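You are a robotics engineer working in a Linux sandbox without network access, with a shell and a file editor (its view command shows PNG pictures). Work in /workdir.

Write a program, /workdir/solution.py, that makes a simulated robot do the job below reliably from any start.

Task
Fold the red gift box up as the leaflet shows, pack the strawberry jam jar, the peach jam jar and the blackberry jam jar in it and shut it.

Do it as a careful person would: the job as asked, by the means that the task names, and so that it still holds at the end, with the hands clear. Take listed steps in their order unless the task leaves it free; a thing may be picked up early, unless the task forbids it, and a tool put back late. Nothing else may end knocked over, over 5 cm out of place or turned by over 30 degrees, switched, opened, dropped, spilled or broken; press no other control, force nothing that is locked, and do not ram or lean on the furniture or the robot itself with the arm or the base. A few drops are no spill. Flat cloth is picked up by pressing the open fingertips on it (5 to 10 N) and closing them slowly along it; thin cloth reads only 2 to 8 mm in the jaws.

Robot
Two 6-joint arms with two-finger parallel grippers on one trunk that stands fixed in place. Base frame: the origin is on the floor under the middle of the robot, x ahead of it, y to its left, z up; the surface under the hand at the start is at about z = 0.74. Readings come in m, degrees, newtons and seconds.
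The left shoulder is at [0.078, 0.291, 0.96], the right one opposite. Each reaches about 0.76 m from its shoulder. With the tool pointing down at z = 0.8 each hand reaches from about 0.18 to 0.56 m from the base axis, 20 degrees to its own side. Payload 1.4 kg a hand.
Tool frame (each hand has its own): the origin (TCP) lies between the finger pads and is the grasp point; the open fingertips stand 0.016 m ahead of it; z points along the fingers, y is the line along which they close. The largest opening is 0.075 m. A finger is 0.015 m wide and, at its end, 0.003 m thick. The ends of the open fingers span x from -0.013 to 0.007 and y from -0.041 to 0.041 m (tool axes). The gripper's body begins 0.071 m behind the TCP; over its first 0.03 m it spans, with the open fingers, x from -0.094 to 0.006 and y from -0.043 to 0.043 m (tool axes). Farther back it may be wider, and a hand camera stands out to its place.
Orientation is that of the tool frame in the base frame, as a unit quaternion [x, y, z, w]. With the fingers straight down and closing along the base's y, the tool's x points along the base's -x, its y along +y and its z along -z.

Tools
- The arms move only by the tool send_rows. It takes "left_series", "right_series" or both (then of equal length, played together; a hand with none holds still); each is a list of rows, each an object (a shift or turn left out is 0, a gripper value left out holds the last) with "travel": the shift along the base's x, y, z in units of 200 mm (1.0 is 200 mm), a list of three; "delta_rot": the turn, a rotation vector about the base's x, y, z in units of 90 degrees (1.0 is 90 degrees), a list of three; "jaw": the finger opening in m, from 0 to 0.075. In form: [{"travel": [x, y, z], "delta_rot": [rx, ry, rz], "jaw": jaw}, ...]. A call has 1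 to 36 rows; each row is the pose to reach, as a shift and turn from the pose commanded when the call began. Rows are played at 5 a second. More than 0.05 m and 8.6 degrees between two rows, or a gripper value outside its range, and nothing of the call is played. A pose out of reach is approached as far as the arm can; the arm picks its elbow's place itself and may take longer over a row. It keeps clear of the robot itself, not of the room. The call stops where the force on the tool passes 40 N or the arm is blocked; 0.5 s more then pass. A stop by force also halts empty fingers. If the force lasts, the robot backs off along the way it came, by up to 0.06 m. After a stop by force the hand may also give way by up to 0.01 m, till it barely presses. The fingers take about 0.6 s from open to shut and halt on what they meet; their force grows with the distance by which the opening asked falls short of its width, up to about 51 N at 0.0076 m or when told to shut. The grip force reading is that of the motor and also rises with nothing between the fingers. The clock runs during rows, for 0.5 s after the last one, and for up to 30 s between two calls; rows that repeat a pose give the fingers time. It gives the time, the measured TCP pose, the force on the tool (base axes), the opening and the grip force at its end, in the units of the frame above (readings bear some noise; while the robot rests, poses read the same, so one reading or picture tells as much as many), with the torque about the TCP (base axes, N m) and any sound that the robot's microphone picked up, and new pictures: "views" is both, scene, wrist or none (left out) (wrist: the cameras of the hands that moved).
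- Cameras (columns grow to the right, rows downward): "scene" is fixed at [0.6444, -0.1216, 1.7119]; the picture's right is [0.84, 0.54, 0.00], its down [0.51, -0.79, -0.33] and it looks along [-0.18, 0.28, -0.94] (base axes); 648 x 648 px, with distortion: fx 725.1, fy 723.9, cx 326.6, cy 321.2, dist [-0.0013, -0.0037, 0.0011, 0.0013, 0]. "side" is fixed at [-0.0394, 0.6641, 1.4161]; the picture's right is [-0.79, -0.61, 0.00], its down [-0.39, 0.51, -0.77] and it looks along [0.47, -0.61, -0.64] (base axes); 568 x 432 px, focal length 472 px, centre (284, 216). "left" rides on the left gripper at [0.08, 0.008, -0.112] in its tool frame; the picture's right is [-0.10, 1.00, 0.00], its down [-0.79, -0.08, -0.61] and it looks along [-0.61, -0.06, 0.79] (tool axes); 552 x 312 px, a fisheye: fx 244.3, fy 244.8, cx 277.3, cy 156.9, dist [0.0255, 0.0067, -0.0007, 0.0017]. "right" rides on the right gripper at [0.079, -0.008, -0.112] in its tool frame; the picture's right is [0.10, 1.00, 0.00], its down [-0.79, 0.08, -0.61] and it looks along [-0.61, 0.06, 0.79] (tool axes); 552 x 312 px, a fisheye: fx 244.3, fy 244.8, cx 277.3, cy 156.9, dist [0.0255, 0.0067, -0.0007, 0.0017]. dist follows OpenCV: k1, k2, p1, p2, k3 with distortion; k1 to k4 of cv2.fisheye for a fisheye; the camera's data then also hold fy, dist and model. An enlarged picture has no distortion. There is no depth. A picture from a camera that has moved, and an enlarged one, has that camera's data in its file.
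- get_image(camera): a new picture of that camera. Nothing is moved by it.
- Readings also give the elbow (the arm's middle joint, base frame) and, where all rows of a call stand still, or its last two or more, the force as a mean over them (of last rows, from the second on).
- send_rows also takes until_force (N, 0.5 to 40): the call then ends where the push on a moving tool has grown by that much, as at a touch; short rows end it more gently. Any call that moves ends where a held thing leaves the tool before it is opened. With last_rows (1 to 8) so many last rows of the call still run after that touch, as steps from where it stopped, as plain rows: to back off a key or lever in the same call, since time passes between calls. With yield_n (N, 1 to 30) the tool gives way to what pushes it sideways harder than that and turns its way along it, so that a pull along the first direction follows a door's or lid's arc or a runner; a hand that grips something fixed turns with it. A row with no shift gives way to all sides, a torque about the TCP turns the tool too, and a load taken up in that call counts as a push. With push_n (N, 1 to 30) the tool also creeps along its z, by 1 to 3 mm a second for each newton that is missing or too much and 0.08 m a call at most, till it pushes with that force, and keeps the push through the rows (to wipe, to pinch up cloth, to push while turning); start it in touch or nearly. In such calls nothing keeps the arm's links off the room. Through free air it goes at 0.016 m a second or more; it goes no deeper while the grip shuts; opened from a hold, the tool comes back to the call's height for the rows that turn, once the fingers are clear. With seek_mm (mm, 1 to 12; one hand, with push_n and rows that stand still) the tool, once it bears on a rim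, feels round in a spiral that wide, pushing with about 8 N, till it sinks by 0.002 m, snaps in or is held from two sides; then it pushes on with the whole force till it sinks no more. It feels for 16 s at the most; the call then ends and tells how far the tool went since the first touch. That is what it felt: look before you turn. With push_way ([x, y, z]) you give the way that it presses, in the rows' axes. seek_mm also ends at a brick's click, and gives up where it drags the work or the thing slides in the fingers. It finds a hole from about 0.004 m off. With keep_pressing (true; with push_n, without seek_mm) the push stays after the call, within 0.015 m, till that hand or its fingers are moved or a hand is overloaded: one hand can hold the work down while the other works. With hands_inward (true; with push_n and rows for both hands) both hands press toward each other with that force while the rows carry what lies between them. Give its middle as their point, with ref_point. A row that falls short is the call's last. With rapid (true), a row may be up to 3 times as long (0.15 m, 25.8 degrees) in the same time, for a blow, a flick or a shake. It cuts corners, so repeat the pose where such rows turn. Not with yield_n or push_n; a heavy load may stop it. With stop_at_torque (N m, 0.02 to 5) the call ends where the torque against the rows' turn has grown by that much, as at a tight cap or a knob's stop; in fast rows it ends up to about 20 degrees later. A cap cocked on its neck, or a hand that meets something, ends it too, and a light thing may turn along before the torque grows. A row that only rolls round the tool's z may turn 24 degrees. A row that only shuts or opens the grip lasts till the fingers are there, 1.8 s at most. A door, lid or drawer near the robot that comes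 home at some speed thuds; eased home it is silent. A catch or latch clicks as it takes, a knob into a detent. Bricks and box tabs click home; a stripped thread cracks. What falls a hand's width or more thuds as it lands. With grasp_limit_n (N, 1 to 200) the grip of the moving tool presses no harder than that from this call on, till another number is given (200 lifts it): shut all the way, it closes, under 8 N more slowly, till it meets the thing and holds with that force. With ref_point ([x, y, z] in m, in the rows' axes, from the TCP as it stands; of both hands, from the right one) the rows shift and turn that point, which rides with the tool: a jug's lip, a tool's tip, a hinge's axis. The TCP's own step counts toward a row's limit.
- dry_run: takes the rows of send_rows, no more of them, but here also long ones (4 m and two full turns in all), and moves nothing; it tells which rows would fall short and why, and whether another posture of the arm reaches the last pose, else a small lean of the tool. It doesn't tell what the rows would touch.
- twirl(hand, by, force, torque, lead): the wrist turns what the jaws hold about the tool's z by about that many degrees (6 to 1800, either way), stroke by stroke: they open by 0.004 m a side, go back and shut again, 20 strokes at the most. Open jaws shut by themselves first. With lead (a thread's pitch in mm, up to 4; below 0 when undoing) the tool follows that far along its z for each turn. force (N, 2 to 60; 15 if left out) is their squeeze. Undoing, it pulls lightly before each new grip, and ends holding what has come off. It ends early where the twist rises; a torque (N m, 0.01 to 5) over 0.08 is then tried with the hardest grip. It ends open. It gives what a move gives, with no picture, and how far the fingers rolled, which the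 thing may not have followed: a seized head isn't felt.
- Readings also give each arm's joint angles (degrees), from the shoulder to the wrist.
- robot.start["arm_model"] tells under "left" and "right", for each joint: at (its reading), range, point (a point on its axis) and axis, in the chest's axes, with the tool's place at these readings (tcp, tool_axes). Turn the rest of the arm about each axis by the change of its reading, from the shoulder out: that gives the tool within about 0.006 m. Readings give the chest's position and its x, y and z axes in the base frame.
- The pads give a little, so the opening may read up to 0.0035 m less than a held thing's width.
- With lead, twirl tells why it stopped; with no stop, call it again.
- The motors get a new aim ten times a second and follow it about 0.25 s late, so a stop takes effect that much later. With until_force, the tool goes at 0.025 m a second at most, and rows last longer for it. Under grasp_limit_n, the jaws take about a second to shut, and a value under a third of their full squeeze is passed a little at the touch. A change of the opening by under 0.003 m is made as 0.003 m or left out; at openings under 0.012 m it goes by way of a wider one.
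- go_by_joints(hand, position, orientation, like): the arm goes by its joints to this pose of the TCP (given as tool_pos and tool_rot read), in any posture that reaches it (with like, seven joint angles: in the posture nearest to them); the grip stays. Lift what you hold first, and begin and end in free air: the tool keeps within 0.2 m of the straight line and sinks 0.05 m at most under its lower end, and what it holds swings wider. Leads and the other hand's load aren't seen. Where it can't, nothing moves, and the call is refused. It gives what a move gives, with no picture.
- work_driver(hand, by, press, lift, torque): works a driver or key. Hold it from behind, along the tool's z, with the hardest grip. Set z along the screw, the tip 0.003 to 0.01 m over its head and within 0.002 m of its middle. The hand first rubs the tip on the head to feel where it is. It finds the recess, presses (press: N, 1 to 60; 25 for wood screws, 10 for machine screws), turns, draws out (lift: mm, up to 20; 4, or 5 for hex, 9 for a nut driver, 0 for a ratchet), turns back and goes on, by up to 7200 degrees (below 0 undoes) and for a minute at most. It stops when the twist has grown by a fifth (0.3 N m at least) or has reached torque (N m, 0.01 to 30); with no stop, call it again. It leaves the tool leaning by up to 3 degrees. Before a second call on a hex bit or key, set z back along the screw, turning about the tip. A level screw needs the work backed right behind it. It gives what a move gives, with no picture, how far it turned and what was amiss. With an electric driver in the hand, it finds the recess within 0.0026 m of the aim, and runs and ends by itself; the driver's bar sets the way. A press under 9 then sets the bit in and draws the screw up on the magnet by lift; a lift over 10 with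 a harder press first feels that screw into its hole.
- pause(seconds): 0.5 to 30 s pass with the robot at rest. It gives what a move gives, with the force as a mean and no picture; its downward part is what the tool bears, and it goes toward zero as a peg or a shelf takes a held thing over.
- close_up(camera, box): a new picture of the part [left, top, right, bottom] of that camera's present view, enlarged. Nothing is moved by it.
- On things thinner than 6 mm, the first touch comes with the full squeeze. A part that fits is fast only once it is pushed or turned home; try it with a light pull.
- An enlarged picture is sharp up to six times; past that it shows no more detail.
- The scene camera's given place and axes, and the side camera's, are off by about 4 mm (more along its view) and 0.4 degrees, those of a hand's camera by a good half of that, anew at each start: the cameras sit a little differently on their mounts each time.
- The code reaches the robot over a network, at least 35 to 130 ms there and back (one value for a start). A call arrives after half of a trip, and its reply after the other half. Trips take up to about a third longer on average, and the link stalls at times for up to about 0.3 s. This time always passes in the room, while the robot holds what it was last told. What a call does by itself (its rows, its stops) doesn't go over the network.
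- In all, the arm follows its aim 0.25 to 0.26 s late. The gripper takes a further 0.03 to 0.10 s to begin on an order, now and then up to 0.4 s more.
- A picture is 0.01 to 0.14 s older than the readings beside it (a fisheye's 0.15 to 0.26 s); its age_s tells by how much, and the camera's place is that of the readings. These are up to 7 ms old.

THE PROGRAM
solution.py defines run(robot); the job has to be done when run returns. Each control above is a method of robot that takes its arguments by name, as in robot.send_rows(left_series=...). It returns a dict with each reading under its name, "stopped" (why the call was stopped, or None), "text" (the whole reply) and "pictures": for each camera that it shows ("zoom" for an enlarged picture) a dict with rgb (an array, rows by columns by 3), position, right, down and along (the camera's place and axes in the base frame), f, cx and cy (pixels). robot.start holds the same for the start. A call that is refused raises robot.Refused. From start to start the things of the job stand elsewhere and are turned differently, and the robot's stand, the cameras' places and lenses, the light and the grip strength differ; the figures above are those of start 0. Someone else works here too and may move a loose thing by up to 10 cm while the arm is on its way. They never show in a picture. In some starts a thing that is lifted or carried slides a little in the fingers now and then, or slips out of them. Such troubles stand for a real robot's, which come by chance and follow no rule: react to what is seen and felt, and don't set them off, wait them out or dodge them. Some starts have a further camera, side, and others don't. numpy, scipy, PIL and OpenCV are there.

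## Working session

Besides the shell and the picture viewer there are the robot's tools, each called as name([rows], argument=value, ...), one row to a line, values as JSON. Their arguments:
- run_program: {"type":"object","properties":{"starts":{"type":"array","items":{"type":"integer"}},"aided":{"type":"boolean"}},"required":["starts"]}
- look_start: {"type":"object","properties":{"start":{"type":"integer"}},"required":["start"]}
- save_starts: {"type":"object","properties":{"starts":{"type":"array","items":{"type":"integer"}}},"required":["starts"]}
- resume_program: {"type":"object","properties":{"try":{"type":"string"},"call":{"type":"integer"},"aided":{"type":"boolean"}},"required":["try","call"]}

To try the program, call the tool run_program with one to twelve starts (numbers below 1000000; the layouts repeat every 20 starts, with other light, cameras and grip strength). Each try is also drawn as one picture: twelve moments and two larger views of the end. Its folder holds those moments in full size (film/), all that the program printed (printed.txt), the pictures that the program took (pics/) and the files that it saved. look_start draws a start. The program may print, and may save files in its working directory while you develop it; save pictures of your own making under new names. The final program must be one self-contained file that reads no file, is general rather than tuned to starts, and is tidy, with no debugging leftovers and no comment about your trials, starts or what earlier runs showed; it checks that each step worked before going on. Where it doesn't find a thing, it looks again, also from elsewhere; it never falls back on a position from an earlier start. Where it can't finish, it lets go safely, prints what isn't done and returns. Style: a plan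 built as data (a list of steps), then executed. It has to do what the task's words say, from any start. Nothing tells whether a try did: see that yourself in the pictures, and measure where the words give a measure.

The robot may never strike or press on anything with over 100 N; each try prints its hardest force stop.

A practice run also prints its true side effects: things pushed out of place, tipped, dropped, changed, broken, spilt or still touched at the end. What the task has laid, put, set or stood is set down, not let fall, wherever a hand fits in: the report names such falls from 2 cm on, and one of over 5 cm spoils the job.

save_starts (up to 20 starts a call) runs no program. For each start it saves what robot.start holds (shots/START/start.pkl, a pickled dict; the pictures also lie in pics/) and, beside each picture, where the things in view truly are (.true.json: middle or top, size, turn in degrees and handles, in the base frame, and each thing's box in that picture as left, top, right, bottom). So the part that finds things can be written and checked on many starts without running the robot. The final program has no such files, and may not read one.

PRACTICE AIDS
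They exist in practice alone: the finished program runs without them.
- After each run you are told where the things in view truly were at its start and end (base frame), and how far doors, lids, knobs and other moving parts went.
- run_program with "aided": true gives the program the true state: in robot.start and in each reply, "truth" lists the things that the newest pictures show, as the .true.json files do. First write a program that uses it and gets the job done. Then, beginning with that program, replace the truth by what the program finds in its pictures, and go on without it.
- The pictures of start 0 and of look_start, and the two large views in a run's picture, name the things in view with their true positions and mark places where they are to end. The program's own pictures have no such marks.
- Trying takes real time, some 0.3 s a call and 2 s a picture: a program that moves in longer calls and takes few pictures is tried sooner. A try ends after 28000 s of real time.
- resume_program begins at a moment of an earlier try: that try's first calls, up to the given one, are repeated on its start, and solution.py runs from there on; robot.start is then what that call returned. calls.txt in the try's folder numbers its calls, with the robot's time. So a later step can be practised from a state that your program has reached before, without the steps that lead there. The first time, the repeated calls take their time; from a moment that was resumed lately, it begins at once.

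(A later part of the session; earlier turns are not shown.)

```bash
cd /workdir; cat src/g_job.py src/h_survey.py
```

```text
# ---------------------------------------------------------------- the job

def expect(fact, otherwise):
    if not fact:
        raise Trouble(otherwise)


class Job:
    """What the robot knows, and the moves that the steps share.  Aims are given in the box frame."""

    def __init__(self, robot):
        self.robot, self.rig, self.room = robot, Rig(robot), Room()
        self.arms = self.rig.arms
        self.B, self.angles = None, dict(FLAT)
        self.scene, self.scene_fix = robot.start['pictures']['scene'], np.eye(4)
        self.done = set()   # what is finished, of all that cannot be seen at a glance
        self.holds = {}     # what each hand is holding the box by

    def view(self, camera):
        picture = self.robot.get_image(camera=camera)['pictures'][camera]
        if camera not in HANDS:
            return View(picture, self.scene_fix @ camera_pose(picture))
        arm = self.arms[camera]
        return View(picture, arm.camera(arm.q, arm.row.way, arm.row.push))

    def close_up(self, points):
        """An enlarged scene picture of these points."""
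        pixels, size = View(self.scene).project(points), np.array(self.scene['rgb'].shape[1::-1])
        half = min(np.ptp(pixels, axis=0).max() / 2 + 12, size.min() / 2 - 1)
        middle = np.clip((pixels.min(0) + pixels.max(0)) / 2, half, size - 1 - half)
        box = [int(edge) for edge in (*(middle - half), *(middle + half))]
        picture = self.robot.close_up(camera='scene', box=box)['pictures']['zoom']
        return View(picture, self.scene_fix @ camera_pose(picture))

    def look(self, hand=None, **doubts):
        pass

    def tool(self, hand):
        return inv(self.B) @ self.arms[hand].now

    def move(self, hand, aims, **options):
        return self.rig.move(hand, [placed(self.B, aim) for aim in aims], **options)

    def travel(self, hand, aim):
        """Go through free air to an aim in the base frame."""
        arm = self.arms[hand]
        q = arm.posture(aim.T)
        expect(q is not None, f'out of the {hand} arm\'s reach')
        route = Space(self, hand).route(arm.row.q, arm.solve(aim.T, q), arm.gap)
        self.rig.swing({hand: route}, aim.jaw, grasp_limit_n=10 if aim.jaw == 0 else 200)

    def approach(self, hand, aim):
        """Go to an aim near the box and look; follow the box if it is no longer where it was."""
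        self.let_go(hand)
        for _ in range(4):
            before = self.B
            self.travel(hand, placed(self.B, aim))
            self.look(hand)
            if apart(before @ aim.T, self.B @ aim.T)[0] < 12:
                return
        raise Trouble('the box does not stay put')

    def park(self, hand):
        self.let_go(hand)
        self.travel(hand, parking(hand))

    def pinch(self, hand, force, low=1.2, high=4.2):
        """Shut the fingers, and check that they hold card of about this thickness."""
        gap = self.rig.grip(hand, 0, force, rows=5)
        expect(low < gap < high, f'the {hand} fingers shut to {gap:.1f} mm')

    def release(self, hand):
        """Stop pressing, then open the fingers a little."""
        arm = self.arms[hand]
        if arm.row.push.any():
            self.rig.move(hand, [Aim(arm.now)], rest=0)
        if 1 < arm.gap < 24:
            expect(self.rig.grip(hand, 28) > 24, f'the {hand} fingers do not open')

    def let_go(self, hand, distance=55):
        """End a hold and draw back."""
        if self.holds.pop(hand, None):
            self.release(hand)
            self.rig.move(hand, [backed(Aim(self.arms[hand].aim), distance)], speed=14, rest=0)

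    def room_for_box(self, B, angles):
        """How far the box at B is from other things, and from tipping off the table."""
        return min(self.room.clearance(surface(angles, B)[::5]).min(), B[0, 3] - self.room.edge - 35)

    def choose_place(self, station):
        """The place nearest to a station's own at which the box and the arms have room for its work."""
        spaces = {hand: Space(self, hand) for hand in HANDS}
        offsets = np.array(list(product(range(-60, 61, 10), range(-60, 76, 15), (-10, -5, 0, 5, 10))))
        costs = norm(offsets * [0.06, 0.04, 0.25], axis=1)
        best, best_worth = None, -np.inf
        for k in np.argsort(costs):
            B = on_table(*(station.place + offsets[k]))
            worth = min(8, self.room_for_box(B, station.angles) * 2 - 16) - costs[k]
            for hand, aim in station.uses:
                if worth > best_worth:
                    worth = min(worth, spaces[hand].ease([placed(B, aim)]) - costs[k])
            if worth > best_worth:
                best, best_worth = station.place + offsets[k], worth
            if 8 - costs[k] < best_worth:
                break
        return best

    def carry(self, hand, aim, station):
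        """Slide the box to a station by the pinch that aim stands for."""
        start, goal, space = place_of(self.B), self.choose_place(station), Space(self, hand)

        def way(lead, turn_lead):
            t = np.linspace(0, 1, 13)[:, None]
            return [on_table(*place) for place in start + (goal - start) * (1 - (1 - t) ** [1, lead, turn_lead])]

        def room(places):
            return min(15, *(min(self.room_for_box(B, self.angles), space.ease([placed(B, aim)]) + 6)
                             for B in places[1:-1]))
        places = max((way(*leads) for leads in ((1, 1), (2, 1), (4, 0.8), (1, 2), (0.7, 3))), key=room)
        self.B = places[-1]
        self.rig.move(hand, [placed(shift(0, 0, 2.5) @ B, aim) for B in places] + [placed(self.B, aim)], speed=15)


Station = namedtuple('Station', 'place angles uses')    # where the box is wanted, its shape, the hands' poses there


def parking(hand):
    s = 1 if hand == 'left' else -1
    return Aim(pose(lean(X, 0, (-0.6, -0.8 * s)), (230, 540 * s, 980)))


# ---------------------------------------------------------------- getting ready

def arms_in(job, view):
    """The pixels that the arms may cover."""
    mask = np.zeros(view.red.shape, 'u1')
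    for arm in job.arms.values():
        for points, radius in zip(arm.body(arm.q, arm.gap), (25, 65)):
            for pixel, distance in zip(view.project(points), norm(points - view.T[:3, 3], axis=1)):
                centre = tuple(int(c) for c in np.clip(pixel, -999, 1999))
                cv2.circle(mask, centre, int(radius * view.picture['f'] / distance), 1, -1)
    return mask


def survey(job):
    """Clear the view, find the blank and the jars, and map the table."""
    job.rig.swing({hand: [arm.chain.posture(parking(hand).T)] for hand, arm in job.arms.items()}, OPEN)
    job.scene_fix = np.eye(4)
    view = job.view('scene')
    place, _, _, share = fit_box([view], search_box(view, FLAT), FLAT, {})
    expect(share > 0.5, 'the blank is not in sight')
    job.B = on_table(*place)
    job.true_up()
    zoom = job.close_up(surface(FLAT, job.B))
    T, agreeing = locate_camera(zoom, job.B, (24, 12, 6, 3, 3), [4, 4, 8, 0.4, 0.4, 0.4])
    expect(agreeing > 80, 'the blank does not have the shape in the leaflet')
    job.scene_fix = T @ inv(zoom.T)
    view.T = job.scene_fix @ view.T
    job.find_jars()
    job.room.survey(view, cv2.dilate(view.draw(frames(FLAT, job.B)), np.ones((7, 7))) | arms_in(job, view))


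def viewpoints(job, hand, count):
    """Postures, as unlike each other as may be, from which a hand's camera sees most of the blank."""
    arm, space, lens = job.arms[hand], Space(job, hand), View(job.robot.start['pictures'][hand])
    card = surface(FLAT, job.B)[::20]
    middle = (card.mean(0) + [380, 230 if hand == 'left' else 50, TABLE]) / 2
    size, found = np.array(lens.red.shape[::-1]), []
    for u in np.random.default_rng(0).uniform(-1, 1, (300, 6)):
        aim = at(middle + u[:3] * [90, 90, 22] + 98 * Z, lean(heading(180 * u[3]), 55 * abs(u[4]),
                                                            heading(180 + 100 * u[5])), jaw=OPEN)
        pixels = lens.project(card, aim.T @ arm.mount) / size
        in_sight = (abs(pixels - [0.5, 0.33]) < [0.43, 0.31]).all(1).mean() > 0.5
        if in_sight and space.ease([aim]) > 12 and space.clearance(arm.posture(aim.T), OPEN) > 28:
            found.append(arm.posture(aim.T))
    expect(len(found) >= count, f'the {hand} camera cannot be brought over the blank')
    scaled = np.array(found) * [2, 2, 2, 1, 1, 0.6]
    chosen = [norm(scaled - scaled.mean(0), axis=1).argmin()]
    while len(chosen) < count:
        chosen.append(cdist(scaled, scaled[chosen]).min(1).argmax())
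    tour = [arm.q]
    while chosen:
        chosen.sort(key=lambda k: abs(found[k] - tour[-1]).max())
        tour.append(found[chosen.pop(0)])
    return tour[1:]


def calibrate(job, hand):
    """Learn where an arm truly is, from how its camera sees the blank."""
    arm, sightings = job.arms[hand], []
    job.look()
    B = job.B
    for q in viewpoints(job, hand, 8):
        job.rig.swing({hand: Space(job, hand).route(arm.row.q, q, OPEN)}, rest=3)
        view = job.view(hand)
        for reaches in ((30, 20, 12, 6, 3, 3), (3, 2)):
            view.T, agreeing = locate_camera(view, B, reaches, [10, 10, 10, 3.5, 3.5, 3.5])
        if agreeing > 60:
            sightings.append((arm.q, arm.row.way, view.T))
    job.park(hand)
    job.look()
    expect(apart(B, job.B)[0] < 2 and apart(B, job.B)[1] < 1, 'the blank was moved meanwhile')
    expect(len(sightings) >= 5, f'the {hand} camera hardly saw the blank')

    def misses(errors):
        cameras = [(arm.camera(q, way, errors=errors), T) for q, way, T in sightings]
        return np.hstack([np.r_[C[:3, 3] - T[:3, 3], 2 * turn_of(C[:3, :3] @ T[:3, :3].T)] for C, T in cameras])
    rough = solve_robustly(misses, ERROR_MEAN, 20.0, ERROR_SPREAD * 20, ERROR_MEAN, rounds=2)[0]
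    errors, miss, _ = solve_robustly(misses, rough, 0.7, ERROR_SPREAD, ERROR_MEAN)
    expect(np.median(abs(miss)) < 0.9, f'the pictures of the {hand} camera disagree')
    arm.errors = errors


# ---------------------------------------------------------------- turning the blank

def turned(v, angle):
    c, s = cos(angle), sin(angle)
    return np.stack([v[..., 0] * c - v[..., 1] * s, v[..., 0] * s + v[..., 1] * c], -1)


def slide(spot, way, step=15, count=12):
    """The places (x, y, yaw) that the blank goes through while it is pushed square on at a spot of its edge."""
    middle, gyration = np.array([0, 45]), 135
    lever = spot - middle
    spin = (lever[0] * way[1] - lever[1] * way[0]) / gyration ** 2
    scale = step / norm(way + spin * turned(lever, 90))
    yaws = np.degrees(spin * scale * np.arange(count + 1))
    steps = turned((way - spin * turned(middle, 90)) * scale, (yaws[1:] + yaws[:-1]) / 2)
    return np.c_[np.vstack([(0, 0), steps.cumsum(0)]), yaws]


PUSH_SPOTS, PUSH_WAYS = np.array([((e * x, y), (e * u, v)) for e in END for x, y, u, v in (
    (185, -42.1, 0, 1), (185, 42.1, 0, -1), (211, 22, -1, 0), (211, -22, -1, 0), (129.4, -66, -1, 0),
    (129.4, 66, -1, 0), (74.6, 207, -1, 0), (100, 180.1, -0.33, -0.94), (30, 245.2, 0, -1), (10, 245.2, 0, -1),
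    (28, -104.2, 0, 1), (55, -104.2, 0, 1), (82, -104.2, 0, 1))]).swapaxes(0, 1)
SLIDES = np.array([slide(*push) for push in zip(PUSH_SPOTS, PUSH_WAYS)])
HULL = polyline([*(corners := cv2.convexHull(surface(FLAT)[:, :2].astype('f4'))[:, 0]), corners[0]], 40)


def at_edge(push, step, side, off=3, height=0.5):
    """The shut fingertips off a spot of the edge, after so many steps of the push."""
    way, (x, y, yaw) = np.r_[PUSH_WAYS[push], 0], SLIDES[push, step]
    aim = at(np.r_[PUSH_SPOTS[push], height] - off * way, lean(way, 0, side * np.cross(way, Z)), jaw=0)
    return placed(pose(rot(Z, yaw), (x, y, 0)), aim)


def plan_push(job, goal):
    """The first of a few pushes that bring the blank nearest to the goal: (spot, steps, camera side), or None."""
    def cost(places):
        return norm((places - goal) * [1, 0.7, 2.6], axis=-1)

    def on_map(places, points):
        flat = places[..., None, :2] + turned(points, places[..., None, 2])
        return np.concatenate([flat, np.full((*flat.shape[:-1], 1), TABLE)], -1)

    def room(places):
        return np.minimum(job.room.clearance(on_map(places, HULL)).min(-1) - 12, places[..., 0] - job.room.edge - 50)
    space, now = Space(job, 'left'), place_of(job.B)
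    ease = np.array([[[space.ease([placed(job.B, at_edge(push, step, side, 12, height))])
                       for step, height in ((0, 50), (0, 1), (4, 1), (8, 1), (12, 1))] for side in (-1, 1)]
                     for push in range(len(SLIDES))])
    ease = np.minimum.accumulate(ease, axis=2)[..., 1 + (np.arange(13) + 3) // 4]
    floor = min(0, room(now)) - 2
    states, firsts, best = now[None], [None], (cost(now), None)
    for level in range(4):
        start = states[:, None, None]
        places = np.concatenate([start[..., :2] + turned(SLIDES[..., :2], start[..., 2]),
                                 start[..., 2:] + SLIDES[..., 2:]], -1)
        finger = on_map(places, (PUSH_SPOTS - 15 * PUSH_WAYS)[:, None, None])[..., 0, :]
        fine = (room(places) > floor) & (finger[..., 0] > job.room.edge + 5)
        if level:
            fine &= (finger[..., 0] > 235) & (norm(finger[..., :2] - space.shoulders[0], axis=-1) < 455)
            fine &= job.room.clearance(finger) > 45
        else:
            fine &= ease.max(1) > 4
        costs = np.where(np.logical_and.accumulate(fine, -1) & (np.arange(13) > 0), cost(places), np.inf)
        kept = {}
        for index in zip(*np.unravel_index(np.argsort(costs, None)[:2000], costs.shape)):
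            if costs[index] < np.inf and len(kept) < 40:
                kept.setdefault(tuple((places[index] / [25, 25, 8]).round()), index)
        if not kept:
            break
        states = np.array([places[index] for index in kept.values()])
        firsts = [firsts[k] or (push, steps, 2 * ease[push, :, steps].argmax() - 1) for k, push, steps in kept.values()]
        best = min(best, (cost(states[0]) + 8 * (level + 1), firsts[0]), key=lambda option: option[0])
    return best[1]


def turn_blank(job, station):
    """Push the flat blank by its edges until it lies at the station."""
    hand, goal = 'left', job.choose_place(station)
    job.look()
    for _ in range(14):
        plan = plan_push(job, goal)
        if plan is None:
            break
        push, steps, side = plan
        before = job.B
        job.travel(hand, placed(job.B, at_edge(push, 0, side, 12, 40)))
        job.look(hand)
        if apart(before, job.B)[0] > 12:
            continue
        job.move(hand, [at_edge(push, 0, side, 12, 9)])
        job.rig.settle(hand, 4)
        job.move(hand, [at_edge(push, 0, side, 12, 0)], speed=3, rest=1)
        job.move(hand, [at_edge(push, step, side) for step in range(steps + 1)], speed=8, rest=3)
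        job.move(hand, [at_edge(push, steps, side, 8, 3), at_edge(push, steps, side, 8, 35)], rest=0)
        x, y, yaw = SLIDES[push, steps]
        job.B = job.B @ pose(rot(Z, yaw), (x, y, 0))
        job.look()
    spaces = {hand: Space(job, hand) for hand in HANDS}
    expect(all(spaces[hand].ease([placed(job.B, aim)]) > -2 for hand, aim in station.uses),
           'the blank does not lie where the hands can work on it')
```

```bash
cd /workdir; cat src/i_walls.py src/j_sides.py
```

```text
# ---------------------------------------------------------------- the long walls

CREASES = {'front': (-25, 68), 'tuck': (8, 62), 'innerL': (-5, 72), 'innerR': (-5, 72)}    # where along, opening


def on_crease(panel, roll, height, gap, press=0, inset=4.6, jaw=None):
    """One fingertip just inside a flat flap's crease, the other beyond its free edge, rolled about the first."""
    crease, out, _ = face(panel, FLAT)
    sweep, camera = (27, -Y) if 'inner' in panel else (0, -X)
    level = lean(-camera, sweep, camera)
    spot = crease * [1, 1, 0] - inset * out - CREASES[panel][0] * camera + height * Z
    return at(spot, rot(np.cross(out, Z), roll) @ level, fingertip(level, -out, gap, 6 * (sweep > 0)),
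              -press * Z, gap if jaw is None else jaw)


def lift_flap(job, panel):
    """Bend a flat flap up far enough that a finger will fit under it.

    One finger presses beside the crease, the other squeezes the free edge, and the hand rolls.
    """
    hand, gap = 'left', CREASES[panel][1]
    arm, (crease, out, _) = job.arms[hand], face(panel, FLAT)
    job.approach(hand, on_crease(panel, -3.2, 60, gap))
    job.move(hand, [on_crease(panel, -3.2, 10, gap)])
    job.rig.settle(hand)
    down = on_crease(panel, -3.2, 4, gap)
    middle = at(np.zeros(3), down.T[:3, :3], TIP + 6 * X * ('inner' in panel), -15 * Z)
    job.move(hand, [down, down._replace(push=middle.push)], speed=2)
    job.rig.grip(hand, 0, 7, rows=5)
    held = job.rig.grip(hand, 0, 10, rows=3)
    inset = (crease - apply(job.tool(hand), fingertip(down.T[:3, :3], -out, held))) @ out
    for roll in (0, 5, 11, 18, 28, 40, 55):
        job.move(hand, [on_crease(panel, roll, 4 + 2 * sin(roll), held, 15, inset, 0)], spin=3, rest=0,
                 grasp_limit_n=min(10 + roll / 7, 13))
        if arm.gap < 35:
            break
    job.move(hand, [on_crease(panel, roll, 8, held, 0, inset, 0)], speed=3, rest=0, grasp_limit_n=10)
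    job.rig.grip(hand, OPEN)
    job.move(hand, [on_crease(panel, 0.8 * roll, 40, OPEN, 0, -8), on_crease(panel, 0.4 * roll, 85, OPEN, 0, -8)],
             rest=0)
    expect(roll > 45, f'the edge of the {panel} flap slipped off the finger')
    job.angles[panel] = 20


class Pinch(namedtuple('Pinch', 'panel x reach upright')):
    """A grip on a flap, at x along the box and reach from the crease; upright is the tool's axes when it stands."""

    def aim(self, angles, down=0, slope=None, off=0, jaw=0):
        crease, along, normal = face(self.panel, angles)
        slope = sum(angles.get(name, 0) for name in lineage(self.panel)) if slope is None else slope
        return at(crease + self.x * X + self.reach * along + off * normal,
                  rot(PANELS[self.panel].axis, slope - 90) @ self.upright, np.zeros(3), -down * Z, jaw)

    def astride(self, angle):
        return self.aim({self.panel: angle}, slope=40, off=1.3, jaw=20)

    def take(self, job, hand):
        """Get the fingers round the flap as it lies, a little raised, and lift it to 40 degrees."""
        job.approach(hand, raised(backed(self.astride(20), 45), 25))
        astride = self.astride(job.angles[self.panel])
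        job.move(hand, [backed(astride, 45), backed(astride, 35)])
        job.rig.settle(hand)
        job.move(hand, [astride], speed=8, rest=0)
        job.move(hand, [self.aim({self.panel: 37}, slope=40, jaw=12), self.aim({self.panel: 40}, jaw=12)], speed=5)
        job.holds[hand] = self.panel
        job.pinch(hand, 30)


FRONT_PINCH = Pinch('front', 30, 50.6, lean(X, 25, -X))
TUCK_PINCH = Pinch('tuck', 8, 43.6, lean(X, 42, -X))
CLAMPS = {e: Pinch('front', 60 * e, 46, lean(-e * X, 32, e * X)) for e in END}


def raise_front(job, station):
    """Fold the front wall well past upright, so that it springs back to about upright; then move the box on."""
    hand = 'left'
    FRONT_PINCH.take(job, hand)
    job.move(hand, [FRONT_PINCH.aim({'front': angle}, np.interp(angle, [130, 148], [4, 12]))
                    for angle in np.linspace(40, 148, 20)], spin=4, rest=3)
    expect(job.arms[hand].gap > 1.2, 'the front wall slipped out of the fingers')
    job.move(hand, [FRONT_PINCH.aim({'front': angle}, down) for angle, down in
                    zip(np.linspace(135, 78, 8), np.linspace(4, 0, 8))], spin=4, rest=0)
    job.angles['front'] = 78
    job.carry(hand, FRONT_PINCH.aim(job.angles), station)
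    job.let_go(hand)


def on_base(height, press=0):
    return at(np.array([80, 7, height]), lean(Y, 38, -X), force=-press * Z, jaw=0)


def back_shape(angle):
    """How lid and tuck flap give while the back wall is raised by them."""
    return {'back': angle, 'lid': np.interp(angle, [0, 15, 100, 143], [0, 11, 6, 0]),
            'tuck': np.interp(angle, [0, 15, 50, 100, 143], [40, 30, 25, 5, 8])}


def raise_back(job, station):
    """Fold the back wall over by the tuck flap while the other hand holds the base down; then move the box on."""
    hand = 'left'
    if 'right' not in job.holds:
        job.approach('right', on_base(75))
        job.move('right', [on_base(10)])
        job.move('right', [on_base(5.8), on_base(5.8, 11)], speed=3)
        job.holds['right'] = 'base'
    TUCK_PINCH.take(job, hand)
    job.move(hand, [*(TUCK_PINCH.aim(back_shape(angle)) for angle in np.linspace(0, 102, 28)),
                    TUCK_PINCH.aim(back_shape(104), 5)], spin=4)
    expect(job.arms[hand].gap > 1.2, 'the tuck flap slipped out of the fingers')
    job.angles.update(back_shape(104))
    job.let_go('right', 110)
    job.park('right')
    job.move(hand, [TUCK_PINCH.aim(back_shape(angle), 4) for angle in np.linspace(106, 150, 14)], spin=4)
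    job.angles.update(back=80, lid=0, tuck=22)
    job.move(hand, [*(TUCK_PINCH.aim(back_shape(angle)) for angle in np.linspace(143, 105, 6)),
                    TUCK_PINCH.aim(job.angles)], spin=4, rest=0)
    job.carry(hand, TUCK_PINCH.aim(job.angles), station)
    job.let_go(hand)


def clamp_front(job, e, station=None):
    """Pinch the front wall near one end and stand it upright; slide the box to a station and hold it down."""
    hand, clamp = HAND_AT[e], CLAMPS[e]
    job.let_go(OTHER[hand])
    job.travel(OTHER[hand], placed(job.B, beside(-e)))
    job.approach(hand, raised(backed(clamp.aim(job.angles, jaw=30), 50), 15))
    astride = clamp.aim(job.angles, jaw=30)
    job.move(hand, [backed(astride, 45), astride], speed=12)
    job.holds[hand] = 'front'
    job.pinch(hand, 200)
    job.angles['front'] = 90
    if station:
        job.carry(hand, astride._replace(jaw=0), station)
    job.move(hand, [astride._replace(push=clamp.aim(job.angles, 4).push, jaw=0), clamp.aim(job.angles, 8)], speed=4)


def beside(e):
    """A place to wait, off one end of the box."""
    return at(np.array([e * 215, 10, 150]), lean((-e, 0.5), 20, (e * 0.7, -1)))


# ---------------------------------------------------------------- the ears

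def on_ear(e, wall, angle, wall_angle=None):
    """The shut fingertips on the outside of an ear that is folded by angle; before it if the angle is 0."""
    def way(azimuth):
        return np.array([-e * cos(azimuth), sin(azimuth), 0])
    if wall == 'back':
        f, lead, slope = 1, 38, np.interp(angle, [0, 40, 90, 130, 165], [80, 88, 80, 64, 56])
        azimuth, camera, tilt = (np.interp(angle, [0, 20, 50, 80, 120, 170], values) for values in (
            [15, 28, 40, 45, 48, 48], [275, 283, 295, 295, 270, 245], [57, 57, 55, 55, 55, 53]))
    else:
        f, lead, slope = -1, 22, 88
        azimuth, camera, tilt = np.interp(angle, [90, 160], [5, -22]), *((185, 45) if e > 0 else (355, 30))
    ear = f'{wall} ear{END[e]}'
    T = frames({wall: wall_angle or slope, ear: angle})[ear]
    spot = apply(T, (e * (87.4 + np.interp(angle, [70, 130], [26, 31])), f * 73.6, CARD / 2))
    spot += -T[:3, 2] * np.interp(angle, [110, 170], [5, 2]) if angle else [0, f * lead, 2]
    push = np.interp(angle, [0, 5, 20, 150, 175], [0, 1, 2.3, 2.3, 1])
    return at(spot, lean(way(azimuth), tilt, way(camera)), force=push * T[:3, 2], jaw=0)


def fold_ear(job, e, wall):
    """Sweep an ear round until it lies against its wall, so that it springs back square."""
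    hand, f = HAND_AT[e], 1 if wall == 'back' else -1
    job.approach(hand, placed(shift(35 * e, 12 * f, 35), on_ear(e, wall, 0, job.angles[wall])))
    job.move(hand, [on_ear(e, wall, 0, job.angles[wall])])
    sweep = [on_ear(e, wall, angle) for angle in np.linspace(5, 177 - 5 * f, 12)]
    job.move(hand, sweep, speed=8)
    R = sweep[-1].T[:3, :3]
    job.move(hand, [at(np.array(spot), R) for spot in ((66 * e, 14 * f, 38), (76 * e, 4 * f, 66), (130 * e, 0, 90))],
             rest=0)
    job.angles[f'{wall} ear{END[e]}'] = 91
    if wall == 'back':
        job.angles['back'] = 60


def astride_ear(e, back, roll=0, ear=90, jaw=0):
    """The fingers astride a back ear that has been folded in, rolled on with its wall from the angle back."""
    name = 'back ear' + END[e]
    spot = apply(frames({'back': back + roll, name: ear})[name], (e * 112, 73, CARD / 2))
    return at(spot, lean(Y, 31 + roll, -Y), TIP + 6 * X, -roll / 3.5 * Z, jaw)


def hold_ear(job, e):
    """Stand the back wall upright by one of its ears, in two strokes, and keep it so."""
    hand, name = HAND_AT[e], 'back ear' + END[e]
    job.approach(hand, backed(astride_ear(e, 60, jaw=28), 60))
    job.move(hand, [backed(astride_ear(e, job.angles['back'], 0, job.angles[name], 28), 45)], rest=0)
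    job.holds[hand] = 'ear'
    for back in (job.angles['back'], 75):
        job.release(hand)
        job.move(hand, [astride_ear(e, back, 0, job.angles[name], 28)], speed=12)
        job.pinch(hand, 200)
        job.move(hand, [astride_ear(e, back, roll) for roll in np.linspace(0, min(22, 96 - back), 5)], speed=5, spin=3)
    job.angles.update({'back': 90, name: 90})


# ---------------------------------------------------------------- the side walls

def side_axes(e, tilt, sweep):
    """Tool axes for work on a side wall: tilted outward, and reaching in from the front by sweep."""
    return rot(e * Y, tilt) @ lean(Y, sweep, -Y)


def outward(e, angle):
    """The direction that rises by an angle from pointing out of the box's end."""
    return np.array([e * cos(angle), 0, sin(angle)])


def scoop(e, outer, fold, tilt, lap, off=0):
    """The outer finger under the inner wall's free edge, lapping it by lap."""
    top = np.interp(fold, [20, 55], [0, 10])
    crease, along, normal = face('inner' + END[e], {'outer' + END[e]: outer, 'top' + END[e]: top,
                                                    'inner' + END[e]: fold - top})
    R, up = side_axes(e, tilt, 15), outward(e, 90 - tilt)
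    tip = crease + 58 * along - CARD / 2 * normal - lap * (up if up @ normal > 0 else along)
    return at(tip + off * outward(e, -tilt) - 12 * Y, R, fingertip(R, e * X, 60), jaw=60)


def deep_pinch(e, outer, slope, gap, beyond=0.5, off=0, down=0):
    """The fingers astride the inner wall and the wall's top, their ends at the outer wall's top crease."""
    crease, along, _ = face('outer' + END[e], {'outer' + END[e]: outer})
    R = side_axes(e, 90 - slope, 23)
    tip = crease + 58.5 * along + beyond * outward(e, slope) + (CARD / 2 + off) * outward(e, slope - 90)
    return at(tip - 12 * Y, R, fingertip(R, e * X, max(gap, CARD), 6), -down * Z, gap)


def prop(e, outer, tilt, gap, lap, sweep=30, inward=0, down=0, jaw=None):
    """The outer fingertip on the outer wall, lap below its top."""
    crease, along, normal = face('outer' + END[e], {'outer' + END[e]: outer})
    R, up = side_axes(e, tilt, sweep), outward(e, 90 - tilt)
    tip = crease + 59 * along - CARD / 2 * normal - lap * (up if up @ normal > 0 else along)
    return at(tip - 10 * Y, R, fingertip(R, e * X, gap, 6), inward * normal - down * Z, gap if jaw is None else jaw)


def before_roll(e, outer):
    return placed(shift(7 * e, 0, 0), prop(e, np.clip(outer, 16, 22), 22, OPEN, 12, 25))


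def crease_top(job, e):
    """Lift the side flap and crease it where the wall's top begins, so that it will roll over there."""
    hand, start = HAND_AT[e], scoop(e, 0, 20, 32, 16, off=5)
    job.approach(hand, backed(start, 50))
    job.move(hand, [backed(start, 20)])
    job.rig.settle(hand)
    job.move(hand, [start], speed=8, rest=0)
    job.move(hand, [scoop(e, outer, np.interp(outer, [0, 6], [32, 55]), 32, np.interp(outer, [0, 15], [17, 22]))
                    for outer in (0, 3, 6, 15, 25, 40, 55, 70)], speed=10)
    job.move(hand, [scoop(e, 45, 35, 35, 30), deep_pinch(e, 42, 50, 60, 21, 3), deep_pinch(e, 42, 50, 60, off=2),
                    deep_pinch(e, 42, 48, 8, off=1)], speed=8)
    job.rig.settle(hand, 2)
    job.move(hand, [deep_pinch(e, 42, 46, 3)], rest=0)
    job.pinch(hand, 200)
    job.move(hand, [deep_pinch(e, outer, slope, 0, down=down) for outer, slope, down in
                    ((33, 65, 0.5), (20, 82, 1), (8, 95, 1.5), (2, 101, 1.5), (0, 105, 1.5))], speed=6, spin=4)
    job.move(hand, [deep_pinch(e, 30, 92, 0), prop(e, 28, 5, 30, 3, 23)], speed=8)
    job.move(hand, [backed(prop(e, 28, 5, 30, 3, 23), 85)], rest=0)
    job.angles.update({'outer' + END[e]: 25, 'top' + END[e]: 46, 'inner' + END[e]: 17})


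def roll_side(job, e):
    """Raise the outer wall and roll the inner one over the ears; keep hold of both."""
    hand, start = HAND_AT[e], before_roll(e, job.angles['outer' + END[e]])
    job.approach(hand, raised(backed(start, 45), 35))
    job.move(hand, [backed(start, 40), start], speed=12, rest=0)
    job.move(hand, [prop(e, outer, tilt, OPEN, 10, 25, push) for outer, tilt, push in
                    ((22, 24, 0), (30, 28, 0), (40, 38, 0.5), (55, 50, 1), (70, 58, 2), (80, 62, 2.5), (88, 62, 2.5))], speed=8)
    for tilt, gap, lap, inward, down in ((60, 46, 15, 2.5, 2), (25, 46, 18, 1.5, 2), (10, 43, 20, 1, 1.5),
                                         (0, 30, 28, 0, 1), (0, 20, 33, 0, 0)):
        job.move(hand, [prop(e, 89, tilt, gap, lap, 28, inward, down)], speed=4, rest=1)
        tip = apply(job.tool(hand), fingertip(side_axes(e, 0, 0), e * X, gap, 6))
        expect(job.arms[hand].gap < gap + 5 and tip[2] < 57, 'the inner wall does not roll over')
    job.holds[hand] = 'side'
    squeeze_side(job, e)
    job.angles.update({name + END[e]: 90 for name in ('outer', 'top', 'inner')})
    job.move(hand, [prop(e, 90, 0, 9, 36, down=3, jaw=0)])


def squeeze_side(job, e):
    """Squeeze the inner wall flat against the ears, then hold it lightly."""
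    hand = HAND_AT[e]
    job.move(hand, [prop(e, 97, -7, 9, 36, jaw=0)], speed=4, grasp_limit_n=200)
    job.move(hand, [prop(e, 90, 0, 9, 36, jaw=0)], speed=4)
    job.pinch(hand, 6, 6, 12)


def lock_side(job, e):
    """Draw the inner wall down until its tab clicks into the slot; keep hold of it."""
    hand, clicks = HAND_AT[e], job.rig.clicks
    for _ in range(3):
        for grip, down in ((3, 7), (6, 10), (6, 13), (10, 16)):
            job.move(hand, [prop(e, 90, 0, 9, 36, down=down, jaw=0)], rest=3, grasp_limit_n=grip)
            if job.rig.clicks > clicks:
                job.move(hand, [prop(e, 90, 0, 9, 36, down=8, jaw=0)], grasp_limit_n=30)
                return
        squeeze_side(job, e)
    raise Trouble('the tab did not click')


def hold_side(job, e, station=None):
    """Pinch a finished side wall, slide the box to a station by it and hold it down."""
    hand, grip = HAND_AT[e], prop(e, 90, 0, 9, 30, 26, jaw=0)
    if job.holds.get(hand) != 'side':
        job.approach(hand, backed(grip._replace(jaw=28), 60))
        job.move(hand, [grip._replace(jaw=28)], speed=12)
        job.holds[hand] = 'side'
        job.pinch(hand, 30, 6, 12)
    if station:
        job.carry(hand, Aim(job.tool(hand)), station)
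    job.move(hand, [Aim(job.tool(hand), prop(e, 90, 0, 9, 30, down=8).push)])
```

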